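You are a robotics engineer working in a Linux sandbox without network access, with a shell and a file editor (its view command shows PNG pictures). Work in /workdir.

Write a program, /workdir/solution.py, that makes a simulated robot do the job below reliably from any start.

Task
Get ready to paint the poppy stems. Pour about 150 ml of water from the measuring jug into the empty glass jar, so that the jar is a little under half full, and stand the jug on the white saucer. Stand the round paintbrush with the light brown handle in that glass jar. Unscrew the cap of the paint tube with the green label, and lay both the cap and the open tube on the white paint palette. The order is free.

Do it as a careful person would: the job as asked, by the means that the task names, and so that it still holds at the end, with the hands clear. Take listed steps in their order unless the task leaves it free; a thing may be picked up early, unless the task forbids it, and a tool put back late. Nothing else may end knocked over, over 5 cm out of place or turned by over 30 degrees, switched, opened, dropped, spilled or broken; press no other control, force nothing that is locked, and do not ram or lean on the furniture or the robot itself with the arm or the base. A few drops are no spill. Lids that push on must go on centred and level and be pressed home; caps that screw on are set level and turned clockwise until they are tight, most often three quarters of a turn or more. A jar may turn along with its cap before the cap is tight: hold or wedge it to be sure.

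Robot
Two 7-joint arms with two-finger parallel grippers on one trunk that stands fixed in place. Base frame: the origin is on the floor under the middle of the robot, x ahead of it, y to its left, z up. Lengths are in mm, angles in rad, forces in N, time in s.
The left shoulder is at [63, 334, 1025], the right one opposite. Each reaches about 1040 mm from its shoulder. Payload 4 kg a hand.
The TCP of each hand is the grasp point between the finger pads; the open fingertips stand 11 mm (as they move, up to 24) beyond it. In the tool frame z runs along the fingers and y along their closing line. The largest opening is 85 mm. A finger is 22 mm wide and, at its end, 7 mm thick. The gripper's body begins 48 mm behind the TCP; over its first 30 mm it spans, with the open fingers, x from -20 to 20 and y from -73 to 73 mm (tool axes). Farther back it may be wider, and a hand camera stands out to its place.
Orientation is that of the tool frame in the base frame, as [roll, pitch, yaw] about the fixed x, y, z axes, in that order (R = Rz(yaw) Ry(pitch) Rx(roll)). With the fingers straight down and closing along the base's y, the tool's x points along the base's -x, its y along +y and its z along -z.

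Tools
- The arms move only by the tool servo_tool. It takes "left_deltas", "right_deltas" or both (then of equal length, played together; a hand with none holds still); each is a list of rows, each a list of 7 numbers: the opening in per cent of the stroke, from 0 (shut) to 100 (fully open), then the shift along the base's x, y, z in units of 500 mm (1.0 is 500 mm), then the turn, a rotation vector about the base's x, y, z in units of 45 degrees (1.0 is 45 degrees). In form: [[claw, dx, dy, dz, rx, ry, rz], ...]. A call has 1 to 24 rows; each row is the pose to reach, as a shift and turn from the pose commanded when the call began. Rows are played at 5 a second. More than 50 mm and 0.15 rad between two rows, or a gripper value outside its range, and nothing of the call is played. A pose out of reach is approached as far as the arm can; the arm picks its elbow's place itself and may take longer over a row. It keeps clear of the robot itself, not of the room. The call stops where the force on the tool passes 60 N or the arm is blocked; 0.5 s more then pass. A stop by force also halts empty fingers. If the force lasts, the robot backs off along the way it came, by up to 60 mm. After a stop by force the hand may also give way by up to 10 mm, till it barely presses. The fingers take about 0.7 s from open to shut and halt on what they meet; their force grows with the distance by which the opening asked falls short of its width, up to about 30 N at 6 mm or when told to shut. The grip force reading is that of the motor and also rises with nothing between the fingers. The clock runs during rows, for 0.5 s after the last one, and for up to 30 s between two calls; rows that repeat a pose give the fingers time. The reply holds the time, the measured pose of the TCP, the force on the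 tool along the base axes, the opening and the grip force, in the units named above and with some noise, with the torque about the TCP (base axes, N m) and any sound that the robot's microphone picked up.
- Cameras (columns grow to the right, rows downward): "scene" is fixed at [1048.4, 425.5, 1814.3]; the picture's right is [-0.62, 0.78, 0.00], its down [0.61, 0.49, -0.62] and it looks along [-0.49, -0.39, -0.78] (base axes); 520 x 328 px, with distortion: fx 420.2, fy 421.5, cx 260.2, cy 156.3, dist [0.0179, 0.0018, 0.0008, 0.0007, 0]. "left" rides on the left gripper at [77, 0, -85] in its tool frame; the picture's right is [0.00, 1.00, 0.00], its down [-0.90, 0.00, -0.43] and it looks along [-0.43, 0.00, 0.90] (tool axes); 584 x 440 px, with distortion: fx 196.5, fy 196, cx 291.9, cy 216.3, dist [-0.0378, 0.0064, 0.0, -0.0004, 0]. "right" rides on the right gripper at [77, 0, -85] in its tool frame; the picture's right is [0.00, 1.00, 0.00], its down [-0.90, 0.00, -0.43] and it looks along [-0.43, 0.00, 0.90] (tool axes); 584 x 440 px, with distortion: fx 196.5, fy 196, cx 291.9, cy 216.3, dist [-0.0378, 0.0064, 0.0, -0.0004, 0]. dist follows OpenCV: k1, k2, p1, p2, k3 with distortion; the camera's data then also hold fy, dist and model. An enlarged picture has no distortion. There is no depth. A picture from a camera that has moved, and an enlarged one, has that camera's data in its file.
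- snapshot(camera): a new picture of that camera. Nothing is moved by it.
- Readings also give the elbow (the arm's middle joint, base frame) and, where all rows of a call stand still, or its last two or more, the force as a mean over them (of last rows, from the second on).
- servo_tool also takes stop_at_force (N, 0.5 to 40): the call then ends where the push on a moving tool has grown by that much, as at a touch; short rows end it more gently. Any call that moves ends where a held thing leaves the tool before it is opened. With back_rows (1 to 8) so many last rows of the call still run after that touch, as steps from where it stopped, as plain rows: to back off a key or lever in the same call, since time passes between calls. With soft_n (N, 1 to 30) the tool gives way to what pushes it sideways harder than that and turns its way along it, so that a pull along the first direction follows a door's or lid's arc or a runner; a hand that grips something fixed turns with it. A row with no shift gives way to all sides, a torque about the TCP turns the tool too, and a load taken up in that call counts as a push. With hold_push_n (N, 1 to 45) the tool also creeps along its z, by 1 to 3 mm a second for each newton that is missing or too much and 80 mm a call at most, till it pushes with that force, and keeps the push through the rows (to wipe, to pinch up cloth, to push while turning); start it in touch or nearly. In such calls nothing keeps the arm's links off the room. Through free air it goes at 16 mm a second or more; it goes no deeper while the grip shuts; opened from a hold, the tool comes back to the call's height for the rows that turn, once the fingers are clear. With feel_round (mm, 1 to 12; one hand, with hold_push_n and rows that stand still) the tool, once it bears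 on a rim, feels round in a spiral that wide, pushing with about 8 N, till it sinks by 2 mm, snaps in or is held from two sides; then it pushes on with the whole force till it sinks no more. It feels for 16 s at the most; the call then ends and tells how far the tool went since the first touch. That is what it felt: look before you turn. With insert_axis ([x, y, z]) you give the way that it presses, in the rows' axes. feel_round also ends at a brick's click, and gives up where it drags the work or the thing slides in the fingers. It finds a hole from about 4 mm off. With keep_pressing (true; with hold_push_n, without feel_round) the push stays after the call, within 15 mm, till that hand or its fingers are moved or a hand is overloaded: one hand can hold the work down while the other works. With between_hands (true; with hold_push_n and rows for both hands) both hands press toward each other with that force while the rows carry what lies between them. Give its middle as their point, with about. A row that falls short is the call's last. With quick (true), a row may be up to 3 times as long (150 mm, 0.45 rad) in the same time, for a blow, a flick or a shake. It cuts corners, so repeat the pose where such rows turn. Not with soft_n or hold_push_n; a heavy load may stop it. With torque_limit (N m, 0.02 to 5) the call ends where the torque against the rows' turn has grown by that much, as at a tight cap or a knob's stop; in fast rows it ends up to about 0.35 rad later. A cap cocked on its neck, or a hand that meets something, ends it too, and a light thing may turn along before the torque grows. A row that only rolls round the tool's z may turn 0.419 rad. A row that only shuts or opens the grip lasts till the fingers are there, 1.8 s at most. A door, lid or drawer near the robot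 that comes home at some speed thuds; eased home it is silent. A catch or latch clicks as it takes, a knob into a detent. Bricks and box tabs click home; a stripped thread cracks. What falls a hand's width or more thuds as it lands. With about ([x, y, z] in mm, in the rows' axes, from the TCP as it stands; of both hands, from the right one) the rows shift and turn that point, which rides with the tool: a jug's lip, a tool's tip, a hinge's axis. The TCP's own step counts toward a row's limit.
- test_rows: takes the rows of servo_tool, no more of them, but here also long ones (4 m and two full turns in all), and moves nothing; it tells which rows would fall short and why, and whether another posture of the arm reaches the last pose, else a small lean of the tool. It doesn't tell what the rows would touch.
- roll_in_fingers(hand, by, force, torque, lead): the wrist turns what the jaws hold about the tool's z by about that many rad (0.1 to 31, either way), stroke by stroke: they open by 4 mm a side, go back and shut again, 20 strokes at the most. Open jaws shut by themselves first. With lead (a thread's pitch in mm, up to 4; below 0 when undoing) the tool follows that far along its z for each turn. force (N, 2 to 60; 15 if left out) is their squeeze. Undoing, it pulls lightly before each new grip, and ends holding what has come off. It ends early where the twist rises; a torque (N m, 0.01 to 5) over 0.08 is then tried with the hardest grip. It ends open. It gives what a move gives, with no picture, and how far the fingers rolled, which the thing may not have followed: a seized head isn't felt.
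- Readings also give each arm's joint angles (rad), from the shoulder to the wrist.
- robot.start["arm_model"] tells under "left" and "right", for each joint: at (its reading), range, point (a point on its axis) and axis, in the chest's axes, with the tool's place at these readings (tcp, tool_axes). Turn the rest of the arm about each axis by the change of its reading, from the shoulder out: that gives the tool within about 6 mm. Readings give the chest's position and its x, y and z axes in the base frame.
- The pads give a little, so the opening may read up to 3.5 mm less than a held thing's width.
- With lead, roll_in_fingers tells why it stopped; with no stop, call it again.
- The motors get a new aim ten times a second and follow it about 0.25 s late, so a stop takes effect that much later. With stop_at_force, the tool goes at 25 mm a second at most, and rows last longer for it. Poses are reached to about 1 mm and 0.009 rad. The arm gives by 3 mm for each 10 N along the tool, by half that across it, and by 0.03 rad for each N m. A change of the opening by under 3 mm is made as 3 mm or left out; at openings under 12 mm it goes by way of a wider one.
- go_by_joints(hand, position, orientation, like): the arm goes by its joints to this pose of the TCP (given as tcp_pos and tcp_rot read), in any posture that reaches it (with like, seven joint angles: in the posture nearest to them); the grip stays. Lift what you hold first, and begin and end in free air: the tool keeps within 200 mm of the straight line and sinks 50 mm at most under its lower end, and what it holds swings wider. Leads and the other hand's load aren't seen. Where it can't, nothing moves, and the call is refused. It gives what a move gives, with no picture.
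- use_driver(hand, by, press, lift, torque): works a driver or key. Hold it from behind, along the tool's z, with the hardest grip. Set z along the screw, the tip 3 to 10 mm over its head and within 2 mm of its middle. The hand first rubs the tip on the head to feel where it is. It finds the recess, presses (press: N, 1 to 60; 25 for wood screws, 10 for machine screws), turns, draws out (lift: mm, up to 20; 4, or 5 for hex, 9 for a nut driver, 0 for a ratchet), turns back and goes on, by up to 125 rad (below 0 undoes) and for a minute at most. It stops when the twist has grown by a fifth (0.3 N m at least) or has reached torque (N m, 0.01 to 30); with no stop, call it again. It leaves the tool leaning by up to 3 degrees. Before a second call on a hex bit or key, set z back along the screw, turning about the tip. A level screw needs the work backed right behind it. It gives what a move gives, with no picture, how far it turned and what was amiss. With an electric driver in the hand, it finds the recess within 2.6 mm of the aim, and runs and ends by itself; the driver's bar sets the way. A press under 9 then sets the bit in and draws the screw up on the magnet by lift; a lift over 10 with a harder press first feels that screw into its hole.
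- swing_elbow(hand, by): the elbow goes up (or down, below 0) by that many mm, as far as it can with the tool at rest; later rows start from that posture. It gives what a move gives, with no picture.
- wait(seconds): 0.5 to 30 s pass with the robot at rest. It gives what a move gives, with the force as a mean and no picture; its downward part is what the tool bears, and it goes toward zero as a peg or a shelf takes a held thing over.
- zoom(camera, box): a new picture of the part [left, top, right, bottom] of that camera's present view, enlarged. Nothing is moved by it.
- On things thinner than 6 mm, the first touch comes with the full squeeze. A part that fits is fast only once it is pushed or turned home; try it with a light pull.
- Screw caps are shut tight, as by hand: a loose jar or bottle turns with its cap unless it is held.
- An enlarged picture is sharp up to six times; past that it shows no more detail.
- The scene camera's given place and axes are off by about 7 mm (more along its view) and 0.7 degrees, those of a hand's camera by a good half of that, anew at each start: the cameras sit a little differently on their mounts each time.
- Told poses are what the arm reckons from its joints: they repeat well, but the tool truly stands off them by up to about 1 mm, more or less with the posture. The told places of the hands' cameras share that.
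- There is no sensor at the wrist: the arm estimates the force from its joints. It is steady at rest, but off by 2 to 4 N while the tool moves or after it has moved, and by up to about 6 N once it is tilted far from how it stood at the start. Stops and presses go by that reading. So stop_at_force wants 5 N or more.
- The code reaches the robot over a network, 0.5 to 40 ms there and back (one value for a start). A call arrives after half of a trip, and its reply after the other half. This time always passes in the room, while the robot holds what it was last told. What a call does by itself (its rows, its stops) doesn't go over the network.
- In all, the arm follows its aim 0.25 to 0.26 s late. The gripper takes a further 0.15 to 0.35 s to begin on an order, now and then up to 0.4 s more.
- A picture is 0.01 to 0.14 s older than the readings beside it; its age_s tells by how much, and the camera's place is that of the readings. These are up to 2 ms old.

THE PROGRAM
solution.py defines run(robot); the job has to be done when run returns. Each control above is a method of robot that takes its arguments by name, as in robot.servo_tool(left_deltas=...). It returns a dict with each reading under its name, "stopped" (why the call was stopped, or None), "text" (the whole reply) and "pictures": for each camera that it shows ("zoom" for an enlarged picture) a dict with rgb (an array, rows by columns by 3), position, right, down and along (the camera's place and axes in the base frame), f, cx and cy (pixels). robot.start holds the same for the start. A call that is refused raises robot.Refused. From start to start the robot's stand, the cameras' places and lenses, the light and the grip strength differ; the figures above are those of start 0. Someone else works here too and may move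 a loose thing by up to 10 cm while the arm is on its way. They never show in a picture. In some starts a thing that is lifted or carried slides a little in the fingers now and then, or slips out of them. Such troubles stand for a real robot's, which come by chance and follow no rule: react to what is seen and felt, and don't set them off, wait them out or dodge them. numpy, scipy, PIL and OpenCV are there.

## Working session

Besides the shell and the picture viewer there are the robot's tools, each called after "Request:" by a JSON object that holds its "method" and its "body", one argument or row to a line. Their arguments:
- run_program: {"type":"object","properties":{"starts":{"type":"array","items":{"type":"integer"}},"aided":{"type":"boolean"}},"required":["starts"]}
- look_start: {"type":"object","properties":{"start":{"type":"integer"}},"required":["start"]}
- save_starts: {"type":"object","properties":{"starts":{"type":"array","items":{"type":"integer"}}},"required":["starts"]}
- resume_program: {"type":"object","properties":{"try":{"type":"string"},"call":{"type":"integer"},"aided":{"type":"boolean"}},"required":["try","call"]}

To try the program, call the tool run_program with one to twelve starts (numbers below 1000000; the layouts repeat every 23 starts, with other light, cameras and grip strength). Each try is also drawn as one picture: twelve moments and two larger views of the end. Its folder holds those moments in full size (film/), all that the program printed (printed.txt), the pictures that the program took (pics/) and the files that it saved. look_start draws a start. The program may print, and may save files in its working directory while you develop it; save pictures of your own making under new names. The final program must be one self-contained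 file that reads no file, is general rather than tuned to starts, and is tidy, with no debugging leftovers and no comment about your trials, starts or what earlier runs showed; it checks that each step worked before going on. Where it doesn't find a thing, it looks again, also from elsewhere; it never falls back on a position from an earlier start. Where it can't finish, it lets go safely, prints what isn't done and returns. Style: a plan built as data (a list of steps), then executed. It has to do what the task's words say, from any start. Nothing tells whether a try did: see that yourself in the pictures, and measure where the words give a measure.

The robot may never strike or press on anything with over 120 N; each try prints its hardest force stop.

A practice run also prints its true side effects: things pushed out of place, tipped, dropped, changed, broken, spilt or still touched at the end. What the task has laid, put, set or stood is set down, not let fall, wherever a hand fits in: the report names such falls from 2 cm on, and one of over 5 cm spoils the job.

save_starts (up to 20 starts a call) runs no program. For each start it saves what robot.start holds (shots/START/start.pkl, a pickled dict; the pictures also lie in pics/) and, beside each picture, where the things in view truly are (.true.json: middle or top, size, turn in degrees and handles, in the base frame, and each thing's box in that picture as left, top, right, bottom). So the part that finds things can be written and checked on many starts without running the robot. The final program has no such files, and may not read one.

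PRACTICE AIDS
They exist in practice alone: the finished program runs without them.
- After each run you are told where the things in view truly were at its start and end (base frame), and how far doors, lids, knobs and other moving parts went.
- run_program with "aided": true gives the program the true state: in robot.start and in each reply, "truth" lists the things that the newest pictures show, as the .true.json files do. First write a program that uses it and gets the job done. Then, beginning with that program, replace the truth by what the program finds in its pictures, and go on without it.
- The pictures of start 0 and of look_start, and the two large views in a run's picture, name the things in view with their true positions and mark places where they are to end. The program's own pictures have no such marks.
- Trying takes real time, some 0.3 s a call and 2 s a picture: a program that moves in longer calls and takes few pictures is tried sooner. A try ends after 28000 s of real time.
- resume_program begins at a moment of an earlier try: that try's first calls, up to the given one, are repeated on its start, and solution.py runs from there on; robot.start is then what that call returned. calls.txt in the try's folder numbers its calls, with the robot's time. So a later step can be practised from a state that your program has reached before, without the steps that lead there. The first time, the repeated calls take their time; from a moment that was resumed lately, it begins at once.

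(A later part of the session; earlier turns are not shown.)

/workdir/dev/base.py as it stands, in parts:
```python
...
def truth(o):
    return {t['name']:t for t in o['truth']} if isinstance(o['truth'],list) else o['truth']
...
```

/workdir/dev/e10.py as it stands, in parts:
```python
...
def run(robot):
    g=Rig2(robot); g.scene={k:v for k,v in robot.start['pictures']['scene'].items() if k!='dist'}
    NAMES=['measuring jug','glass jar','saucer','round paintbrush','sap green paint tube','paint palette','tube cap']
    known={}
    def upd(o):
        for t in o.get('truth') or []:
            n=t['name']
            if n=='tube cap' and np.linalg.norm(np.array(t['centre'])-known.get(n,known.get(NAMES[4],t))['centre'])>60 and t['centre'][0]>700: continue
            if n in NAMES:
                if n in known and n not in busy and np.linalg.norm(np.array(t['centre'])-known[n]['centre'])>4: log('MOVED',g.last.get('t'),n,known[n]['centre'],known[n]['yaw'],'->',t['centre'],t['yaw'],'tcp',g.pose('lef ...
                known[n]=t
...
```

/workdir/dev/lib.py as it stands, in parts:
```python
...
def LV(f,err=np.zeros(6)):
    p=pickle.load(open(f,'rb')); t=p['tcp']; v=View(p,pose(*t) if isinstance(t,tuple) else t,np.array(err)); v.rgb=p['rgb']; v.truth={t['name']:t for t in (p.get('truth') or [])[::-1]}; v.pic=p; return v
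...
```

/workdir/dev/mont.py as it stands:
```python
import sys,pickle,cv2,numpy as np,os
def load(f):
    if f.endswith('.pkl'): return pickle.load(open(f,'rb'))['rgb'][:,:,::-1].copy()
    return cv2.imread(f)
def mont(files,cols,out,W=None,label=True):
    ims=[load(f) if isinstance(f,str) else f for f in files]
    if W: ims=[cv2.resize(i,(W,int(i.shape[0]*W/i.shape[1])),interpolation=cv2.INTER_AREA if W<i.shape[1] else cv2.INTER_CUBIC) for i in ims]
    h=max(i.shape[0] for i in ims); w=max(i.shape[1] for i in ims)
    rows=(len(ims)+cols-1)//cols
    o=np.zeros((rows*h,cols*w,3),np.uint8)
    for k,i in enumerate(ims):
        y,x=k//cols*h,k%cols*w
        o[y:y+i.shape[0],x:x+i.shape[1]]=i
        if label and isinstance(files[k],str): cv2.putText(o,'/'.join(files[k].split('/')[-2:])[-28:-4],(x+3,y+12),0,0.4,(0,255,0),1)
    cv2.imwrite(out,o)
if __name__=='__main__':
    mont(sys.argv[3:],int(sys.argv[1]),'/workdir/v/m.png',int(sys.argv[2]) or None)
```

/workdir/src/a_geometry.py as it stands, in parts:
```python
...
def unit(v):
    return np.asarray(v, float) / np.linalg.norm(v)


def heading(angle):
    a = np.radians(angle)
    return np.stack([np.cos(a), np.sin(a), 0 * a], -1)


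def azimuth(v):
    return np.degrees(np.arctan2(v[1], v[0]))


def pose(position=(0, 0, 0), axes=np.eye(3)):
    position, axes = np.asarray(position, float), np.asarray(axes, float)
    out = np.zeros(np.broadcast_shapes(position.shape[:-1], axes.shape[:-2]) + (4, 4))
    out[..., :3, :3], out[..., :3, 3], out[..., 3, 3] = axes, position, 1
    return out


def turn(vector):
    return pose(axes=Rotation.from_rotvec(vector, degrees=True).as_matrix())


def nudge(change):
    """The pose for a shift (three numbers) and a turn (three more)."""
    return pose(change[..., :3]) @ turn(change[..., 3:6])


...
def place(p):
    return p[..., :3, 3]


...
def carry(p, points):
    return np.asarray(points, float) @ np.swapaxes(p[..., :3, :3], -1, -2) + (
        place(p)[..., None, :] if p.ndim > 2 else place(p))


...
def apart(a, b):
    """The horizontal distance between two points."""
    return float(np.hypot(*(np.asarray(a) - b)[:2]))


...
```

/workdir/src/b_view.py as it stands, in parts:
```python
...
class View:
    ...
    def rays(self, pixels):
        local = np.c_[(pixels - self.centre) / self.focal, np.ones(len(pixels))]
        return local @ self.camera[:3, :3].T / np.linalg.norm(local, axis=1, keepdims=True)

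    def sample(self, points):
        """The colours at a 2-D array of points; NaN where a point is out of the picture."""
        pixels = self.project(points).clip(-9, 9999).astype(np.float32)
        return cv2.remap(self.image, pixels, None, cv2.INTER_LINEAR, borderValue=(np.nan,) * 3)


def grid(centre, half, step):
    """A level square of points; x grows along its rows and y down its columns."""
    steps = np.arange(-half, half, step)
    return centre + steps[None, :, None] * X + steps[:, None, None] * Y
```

```bash
cd /workdir; cat > src/c_shapes.py <<'E'


# ---------------------------------------------------------------- what the things look like

# The colour step (lighter, redder, yellower) from the outside of an edge to its inside.
ANY = (0, 0, 0)
DARK = (-1.0, 0, 0)
WHITE = (0.15, 0, 0)
WATER = (-0.15, -0.08, -0.06)
GREEN = (-0.6, -0.42, 0.42)
BROWN = (-0.33, 0.25, 0.35)


def agreement(across, along, expected):
    """How well the colour steps across and along edges agree with the expected ones: -1 to 1."""
    weights = np.array([1, 2, 2], np.float32)
    across, along, expected = (np.asarray(c, np.float32) * weights for c in (across, along, expected))
    dot = lambda a, b: np.einsum("...k,...k", a, b)
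    size, clutter, wanted = (np.sqrt(dot(c, c)) for c in (across, along, expected))
    right = dot(across, expected) / np.maximum(wanted, 1e-6)
    wrong = np.sqrt(abs(size ** 2 - right ** 2))
    coloured = (right - 0.5 * wrong) / (size + 0.25 * wanted + 1e-6)
    plain = (size - clutter) / (size + clutter + 0.04)
    return np.nan_to_num(np.where(wanted > 0, coloured, plain))


def edge(start, end, count, expected=ANY, depth=9):
    """Samples of an edge that has its inside on the left, seen from above, and is so deep."""
    outward = unit(np.cross(np.subtract(end, start), Z))
    return [(p, outward, expected, depth) for p in np.linspace(start, end, count)]


def ridge(start, end, count):
    """Samples of a thin bright line."""
    return edge(start, end, count, WHITE, 0) + edge(end, start, count, WHITE, 0)


def circle(radius, z, count, expected=ANY, depth=9, outward=1):
    return [(radius * h + z * Z, outward * h, expected, depth)
            for h in heading(np.linspace(0, 360, count, endpoint=False))]


def mirrored(samples):
    flip = np.array([1, -1, 1])
    return samples + [(p * flip, out * flip, expected, depth) for p, out, expected, depth in samples]


class Shape:
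    """A thing's edges, in a frame that has z up from its support and x along its length."""

    def __init__(self, name, samples, marks=(), step=2, turn_step=360, least=0.4, lift=0):
        self.name = name
        self.points, self.outward, self.expected, self.depth = map(np.array, zip(*samples, *marks))
        self.marks = slice(-len(marks), None)   # the edges that tell it from things like it
        self.step, self.turn_step = step, turn_step
        self.least = least                      # the score from which it counts as seen
        self.lift = lift                        # how high above the table it may lie

    def agreements(self, view, poses, reach=0.0):
        distance = np.linalg.norm(carry(poses[0], self.points[0]) - place(view.camera))
        reach = max(reach, 1.8 * distance / view.focal)
        inside = self.points - self.outward * np.minimum(self.depth, reach)[:, None]
        outside = self.points + self.outward * reach
        sideways = np.cross(self.outward, Z) * reach
        a, b, c, d = (view.sample(carry(poses, points))
                      for points in (inside, outside, self.points + sideways, self.points - sideways))
        return agreement(a - b, c - d, self.expected)

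    def score(self, view, at):
        """How surely the view shows the shape at this pose; what is out of view counts as 0."""
        agreements = self.agreements(view, at[None])[0]
        return float(min(agreements.mean(), agreements[self.marks].mean()))

    def spread(self, shift, lift=0):
        """Room for a fit of the shape lying level: this far sideways, and a turn to match."""
        return shift, shift, lift, 0, 0, self.turn_step % 360 * shift / 4


JAR_HEIGHT, JAR_MOUTH, JAR_RADIUS = 105, 32, 38
JUG_HEIGHT, JUG_RADIUS, JUG_SPOUT = 145, 59.7, 71
SAUCER_FLOOR, PALETTE_FLOOR = 9, 10
TUBE_AXIS, TUBE_CAP, BRUSH_HALF = 8, 37.5, 82


def jug_inside(height):
    return 47.6 + 0.0615 * height


def jug_shape(level):
    radius = lambda a: JUG_RADIUS + np.interp(a, [0, 6, 12, 20, 30, 42], [11.3, 10.5, 8.3, 5, 2, 0])
    at = lambda a: radius(a) * heading(a) + JUG_HEIGHT * Z
    rim = [(at(a), unit(np.cross(at(a + 1) - at(a - 1), Z)), ANY, 9)
           for a in np.r_[np.linspace(4, 40, 9), np.linspace(52, 160, 10)]]
    handle = edge((-63, 10.4, 140), (-90, 10.4, 138), 10)
    return Shape("measuring jug", mirrored(rim + handle) + circle(jug_inside(level), level, 24, WATER),
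                 step=2.5, turn_step=10, least=0.3)


JUG = jug_shape(46)
JAR = Shape("glass jar", circle(35, JAR_HEIGHT, 24, DARK, 1.5) + circle(32, JAR_HEIGHT, 24, DARK, 1.5, -1))
SAUCER = Shape("saucer", circle(74.5, 20, 60, WHITE) + circle(30.5, 9, 16), step=2.5)
TUBE = Shape(
    "paint tube",
    mirrored(edge((27, 8.6, 8), (-36, 12.2, 5), 8) + edge((41, 6.2, 9), (34, 6.2, 9), 3)
             + edge((43, 1.5, 10), (43, 4, 10), 2) + edge((-38, 9, 5), (-38, 3, 5), 2)),
    mirrored(edge((-16, 1, 10), (-16, 9, 8), 4, GREEN, 1.5) + edge((-19, 9, 8), (-19, 1, 10), 4, GREEN, 1.5)),
    turn_step=10, lift=18)
BRUSH = Shape(
    "paintbrush",
    mirrored(edge((36, 3.3, 3.5), (-27, 3.1, 3.5), 10, BROWN, 3) + edge((-32, 2.9, 3.5), (-64, 2.1, 3.5), 4, ANY, 2)
             + edge((75, 2, 3.5), (66, 3.1, 3.5), 4, DARK, 2)),
    mirrored(edge((-69, 2, 3.5), (-80, 1.6, 3.5), 3, BROWN, 1.7) + edge((-29, 1, 5), (-29, 0.3, 5), 2, BROWN)
             + edge((-67, 0.2, 5), (-67, 0.6, 5), 2, BROWN)),
    turn_step=3, lift=18)
PALETTE = Shape(
    "palette",
    mirrored(edge((105, 162, 21), (-100, 162, 21), 8) + edge((-116, 145, 21), (-116, 10, 21), 6)
             + ridge((109, 10, 21), (109, 150, 21), 4) + ridge((100, 119, 21), (-68, 119, 21), 5)
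             + ridge((-73, 112, 21), (-73, 12, 21), 4) + ridge((100, 0, 21), (-100, 0, 21), 4)
             + sum((ridge((-105, y, 21), (-82, y, 21), 2) for y in (34, 68, 102)), [])),
    step=3, turn_step=2, least=0.3)


def search(view, shape, table, keep=4):
    """Rough poses at which the view may show the shape standing on the table."""
    ray = view.rays(np.array(view.image.shape[1::-1])[None] / 2)[0]
    height = view.camera[2, 3] - table
    centre = place(view.camera) + ray * height / max(-ray[2], 0.5)
    margin = int(np.linalg.norm(shape.points[:, :2], axis=1).max() / shape.step) + 2
    half = min(420, 0.65 * height * view.image.shape[1] / view.focal)
    points = grid(np.r_[centre[:2], table + shape.lift / 2], half + margin * shape.step, shape.step)
    layers, responses = {}, {}

    def response(z, expected, depth, direction):
        key = z, expected, depth, direction
        if z not in layers:
            layers[z] = view.sample(points + z * Z)
        if key not in responses:
            shifts = heading(direction + np.array([0, 180, 90, 270])) * [[0.8 if depth else 0], [1], [1], [1]]
            a, b, c, d = (cv2.warpAffine(layers[z], np.c_[np.eye(2), shift[:2]], points.shape[:2])
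                          for shift in shifts)
            responses[key] = agreement(a - b, c - d, expected)
        return responses[key]

    size = len(points) - 2 * margin
    best, best_angle = np.full((size, size), -np.inf, np.float32), np.zeros((size, size))
    for angle in range(0, 360, shape.turn_step):
        total = np.zeros_like(best)
        for point, outward, expected, depth in zip(carry(turn(angle * Z), shape.points),
                                                   shape.outward, shape.expected, shape.depth):
            x, y = margin + np.round(point[:2] / shape.step).astype(int)
            direction = round((azimuth(outward) + angle) / 30) % 12 * 30
            total += response(round(point[2] / 7) * 7, tuple(expected), depth > 0, direction)[y:y + size, x:x + size]
        best_angle[total > best] = angle
        best = np.maximum(best, total)
    found = []
    for _ in range(keep):
        y, x = np.unravel_index(best.argmax(), best.shape)
        found.append(pose(points[y + margin, x + margin]) @ turn(best_angle[y, x] * Z))
        cv2.circle(best, (int(x), int(y)), int(20 / shape.step), -1e9, -1)
    return found


def maximise(objective, spread, rounds=16, tries=300):
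    """Cross-entropy search about zero; the objective is told how coarsely to look, in mm."""
    random = np.random.default_rng(0)
    mean, cover = np.zeros(len(spread)), np.diag(np.square(spread, dtype=float))
    for k in range(rounds):
        changes = random.multivariate_normal(mean, cover, tries, method="eigh")
        elite = changes[np.argsort(-objective(changes, 3 * 0.75 ** k))[:tries // 10]]
        mean, cover = elite.mean(0), 0.4 * cover + 0.6 * np.cov(elite.T)
    return mean


def fit(views, shape, guess, spread):
    """The pose near the guess at which the views show the shape best."""
    def objective(changes, reach):
        return sum(shape.agreements(view, guess @ nudge(changes), reach).mean(1) for view in views)
    return guess @ nudge(maximise(objective, spread))


def locate(views, shape, table):
    """Candidates for where the shape stands, the likeliest first."""
    scored = []
    for view in views:
        for guess in search(view, shape, table):
            guess = fit([view], shape, guess, shape.spread(3))
            if shape.score(view, guess) > shape.least / 2:
                guess = fit(views, shape, guess, shape.spread(3, shape.lift / 3))
                scores = sorted(shape.score(other, guess) for other in views)
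                scored.append((np.mean(scores[-3:]), guess))
    return sorted(scored, key=lambda pair: -pair[0])
E
cat > /tmp/t2.py <<'E'
exec(open('/workdir/dev/lib.py').read())
C=pickle.load(open('/tmp/cal14.pkl','rb'))
TR={'measuring jug':(JUG,180,15),'glass jar':(JAR,0,0),'saucer':(SAUCER,0,0),'sap green paint tube':(TUBE,90,0),'round paintbrush':(BRUSH,-90,0),'paint palette':(PALETTE,0,0)}
for n,(sh,dy,off) in TR.items():
  for s in map(int,sys.argv[1].split(',')):
    if len(sys.argv)>2 and sys.argv[2] not in n: continue
    h,k=('l',4) if sh is PALETTE else ('r',5)
    vs=[LV(f'runs/014_start{s}/s{h}{i}.pkl',C[s,h][0]) for i in range(k)]
    t=[v.truth[n] for v in vs if n in v.truth][0]; T=pose([*t['centre'][:2],750])@turn([0,0,t['yaw']+dy])@pose([off,0,0])
    t0=time.time(); R=locate(vs,sh,750.5)
    ok=[apart(place(p),place(T))<10 and (sh.turn_step==360 or abs(yaw(inverse(T)@p))<15) for a,p in R]
    bad=[(round(float(a),2),round(apart(place(p),place(T))),round(yaw(inverse(T)@p))) for (a,p),o in zip(R,ok) if not o][:1]
    d=inverse(T)@R[0][1]
    print(s,n[-8:],ok[0],sum(ok),'%.2f'%R[0][0],'bad',bad,'|',place(d),'%.1f'%yaw(d),np.array([sh.score(v,R[0][1]) for v in vs]),'t %.1f'%(time.time()-t0))
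E
python3 /tmp/t2.py 3,5,7
```

```text
3 ring jug True 4 0.32 bad [(0.09, 202, 96)] | [-1.75 -1.93  0.5 ] 0.5 [0.32 0.22 0.42 0.2  0.21] t 11.2
5 ring jug True 3 0.33 bad [(0.24, 2, 174)] | [-2.13  0.78  0.5 ] 1.2 [0.3  0.27 0.39 0.26 0.3 ] t 10.8
7 ring jug True 3 0.34 bad [(0.24, 1, 153)] | [-1.93  0.18  0.5 ] 1.6 [0.29 0.28 0.46 0.14 0.23] t 10.7
3 lass jar True 5 0.62 bad [] | [0.37 2.1  0.5 ] 90.0 [0.59 0.66 0.58 0.6  0.61] t 2.7
5 lass jar True 5 0.61 bad [] | [ 0.57 -0.78  0.5 ] 90.0 [0.57 0.65 0.57 0.59 0.58] t 2.8
7 lass jar True 5 0.53 bad [] | [ 0.47 -0.71  0.5 ] 90.0 [0.48 0.52 0.52 0.56 0.49] t 2.8
3 saucer True 4 0.60 bad [(0.14, 155, 90)] | [1.42 1.34 0.5 ] 90.0 [0.71 0.63 0.47 0.37 0.14] t 4.9
5 saucer True 5 0.65 bad [(0.16, 533, 90)] | [ 0.02 -1.81  0.5 ] 90.0 [0.71 0.66 0.59 0.38 0.3 ] t 6.6
7 saucer True 3 0.65 bad [(0.18, 534, 90)] | [-0.51 -2.1   0.5 ] 90.0 [0.69 0.62 0.63 0.19 0.  ] t 5.1
3 int tube True 5 0.57 bad [(0.33, 34, -179)] | [ 1.41 -2.81  1.83] 0.5 [0.27 0.64 0.52 0.54 0.4 ] t 4.2
5 int tube True 5 0.61 bad [(0.36, 34, -178)] | [ 1.05 -0.37  3.01] 0.5 [0.21 0.63 0.58 0.62 0.47] t 4.3
7 int tube True 4 0.50 bad [] | [ 1.11 -0.54  2.7 ] 0.6 [0.3  0.47 0.48 0.54 0.28] t 3.6
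3 intbrush True 4 0.63 bad [(0.24, 58, 0)] | [ 2.46 -2.55 16.55] -0.1 [0.61 0.17 0.66 0.6  0.61] t 8.8
5 intbrush True 4 0.64 bad [(0.29, 339, -70)] | [ 1.27  0.14 17.27] -0.2 [0.6  0.21 0.67 0.64 0.59] t 8.9
7 intbrush True 7 0.61 bad [(0.24, 321, -78)] | [ 0.9  -0.04 17.84] 0.1 [0.56 0.44 0.66 0.61 0.57] t 9.6
3  palette True 4 0.37 bad [(0.22, 7, 180)] | [ 4.39 -0.64  0.5 ] -0.1 [0.35 0.37 0.39 0.19] t 9.1
5  palette True 5 0.26 bad [(0.16, 29, 180)] | [6.49 0.99 0.5 ] -0.2 [0.21 0.26 0.32 0.16] t 8.4
7  palette True 5 0.29 bad [(0.18, 67, -90)] | [-5.37  0.96  0.5 ] -0.1 [0.28 0.26 0.34 0.12] t 9.1
```

```bash
cd /workdir; cat > /tmp/t3.py <<'E'
exec(open('/workdir/dev/lib.py').read())
C=pickle.load(open('/tmp/cal14.pkl','rb'))
def jug_volume(h):
    z=np.linspace(2.5,h,50); return np.trapezoid(np.pi*jug_inside(z)**2,z)/1000
def disc(v,T,r,lo,hi):
    sh=Shape('w',circle(r,0,72,WATER)); zs=np.arange(lo,hi,1.5)
    c=[(dx,dy,z) for z in zs for dx in(-1.5,0,1.5) for dy in(-1.5,0,1.5)]
    sc=sh.agreements(v,T@pose(c),0.8).mean(1); g=T@pose(c[sc.argmax()])
    p=g@nudge(maximise(lambda ch,reach:sh.agreements(v,g@nudge(ch),reach/3).mean(1),(.7,.7,1.5,0,0,0)))
    return p,sh.score(v,p),sc.reshape(len(zs),-1).max(1)
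def juglevel(v,T):
    p,sc,prof=disc(v,T,50,-10,100); zc=v.camera[2,3]-T[2,3]; k=50/(zc-(p[2,3]-T[2,3]))
    h=(k*zc-47.6)/(k+0.0615); return h,sc,prof,place(inverse(T)@p)[:2]
for s in range(3,9):
    tab={3:750.5,4:750.3,5:751.5,6:750.6,7:751,8:752.4}[s]
    out=[]
    for f,z in(('jugtop',0),('jugend',10)):
        v=LV(f'runs/014_start{s}/{f}.pkl',C[s,'r'][0]); t=v.truth['measuring jug']; T=pose([*t['centre'][:2],tab+z])@turn([0,0,t['yaw']+180])@pose([14,0,0])
        T1=fit([v],JUG,T,JUG.spread(3)); h,sc,prof,d=juglevel(v,T1); sh=jug_shape(h); T2=fit([v],sh,T1,sh.spread(1.5))
        out.append(jug_volume(h)); print(s,f,'h %.1f V %.0f sc %.2f'%(h,jug_volume(h),sc),d,'| pose',place(inverse(T)@T2)[:2],'%.1f %.2f'%(yaw(inverse(T)@T2),sh.score(v,T2)),'tilt',t['tilt'])
        if s==3: print((prof*10).round().astype(int))
    v=LV(f'runs/014_start{s}/jarend.pkl',C[s,'r'][0]); t=v.truth['glass jar']; T=fit([v],JAR,pose([*t['centre'][:2],tab]),(2,2,2,0,0,0))
    p,sc,prof=disc(v,T,35,0,80); print('   jar rim dz %.1f level %.1f sc %.2f  poured %.0f'%(T[2,3]-tab,p[2,3]-T[2,3],sc,out[0]-out[1]))
    if s==3: print((prof*10).round().astype(int))
E
python3 /tmp/t3.py
```

```text
3 jugtop h 49.7 V 359 sc 0.72 [0.17 0.14] | pose [-0.62 -2.59] -1.7 0.45 tilt 0
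[ 1  1  1  1  1  0  0  0  0  0  0  0  0  0 -1 -1 -1 -2 -2 -2 -3 -3 -3 -4 -4 -4 -4 -4 -3 -3 -2 -2 -2 -1  0  0  0  1  3  5  7  7  7  7  7  7  7  6  6  6  5  4  3  3  3  2  2  2  2  2  1  1  1  0  0  0
  0  0  0  0  0  0  0  0]
3 jugend h 28.1 V 189 sc 0.73 [-2.84  1.01] | pose [ 2.46 -1.31] -0.2 0.42 tilt 2
[-3 -3 -3 -2 -2 -2 -1 -1 -1 -1 -1 -1  0  0  0  0  0  0  0  1  2  2  4  5  6  7  7  7  6  6  5  4  4  3  3  3  3  2  2  2  2  2  2  2  1  1  1  1  1  0  0  0  0  0  0  0 -1 -1 -1 -1 -1 -1 -1 -1 -1 -1
 -1 -1 -1 -1 -1 -1 -1 -1]
   jar rim dz 0.7 level 47.3 sc 0.72  poured 170
[-2 -2 -2 -2 -2 -1 -1 -1 -1 -1 -1 -1 -1 -2 -1 -1  0  0  0  0  0  0  0  1  1  1  1  1  5  7  7  7  7  7  7  7  6  5  4  2  1  1  0  0  0 -1 -1 -3 -3 -4 -4 -5 -6 -6]
4 jugtop h 50.5 V 365 sc 0.74 [1.46 0.45] | pose [ 0.46 -0.9 ] -0.5 0.50 tilt 0
4 jugend h 30.3 V 206 sc 0.73 [ 1.78 -1.5 ] | pose [ 1.81 -0.08] -0.5 0.50 tilt 1
   jar rim dz 1.7 level 41.7 sc 0.77  poured 159
5 jugtop h 48.4 V 349 sc 0.72 [-0.1  -0.08] | pose [0.53 0.53] 0.3 0.47 tilt 0
5 jugend h 27.7 V 187 sc 0.72 [ 1.69 -1.42] | pose [-0.89 -0.77] -0.3 0.47 tilt 1
   jar rim dz -0.7 level 44.9 sc 0.70  poured 162
6 jugtop h 49.6 V 358 sc 0.74 [-0.25  0.06] | pose [-0.23 -0.76] 0.3 0.49 tilt 0
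6 jugend h 31.0 V 212 sc 0.75 [ 2.69 -0.25] | pose [ 1.16 -1.19] 0.3 0.41 tilt 0
   jar rim dz 0.9 level 40.0 sc 0.75  poured 146
7 jugtop h 47.5 V 342 sc 0.73 [ 0.09 -0.1 ] | pose [1.06 0.98] 0.5 0.46 tilt 0
7 jugend h 29.3 V 199 sc 0.71 [ 3.28 -0.41] | pose [-1.01 -0.36] -0.4 0.43 tilt 0
   jar rim dz -1.4 level 38.2 sc 0.67  poured 143
8 jugtop h 49.7 V 359 sc 0.73 [ 0.11 -0.16] | pose [-0.21  1.62] 0.4 0.48 tilt 0
8 jugend h 32.1 V 220 sc 0.73 [-3.67 -0.33] | pose [-2.08 -0.95] -0.4 0.37 tilt 3
   jar rim dz -0.9 level 42.7 sc 0.73  poured 139
```

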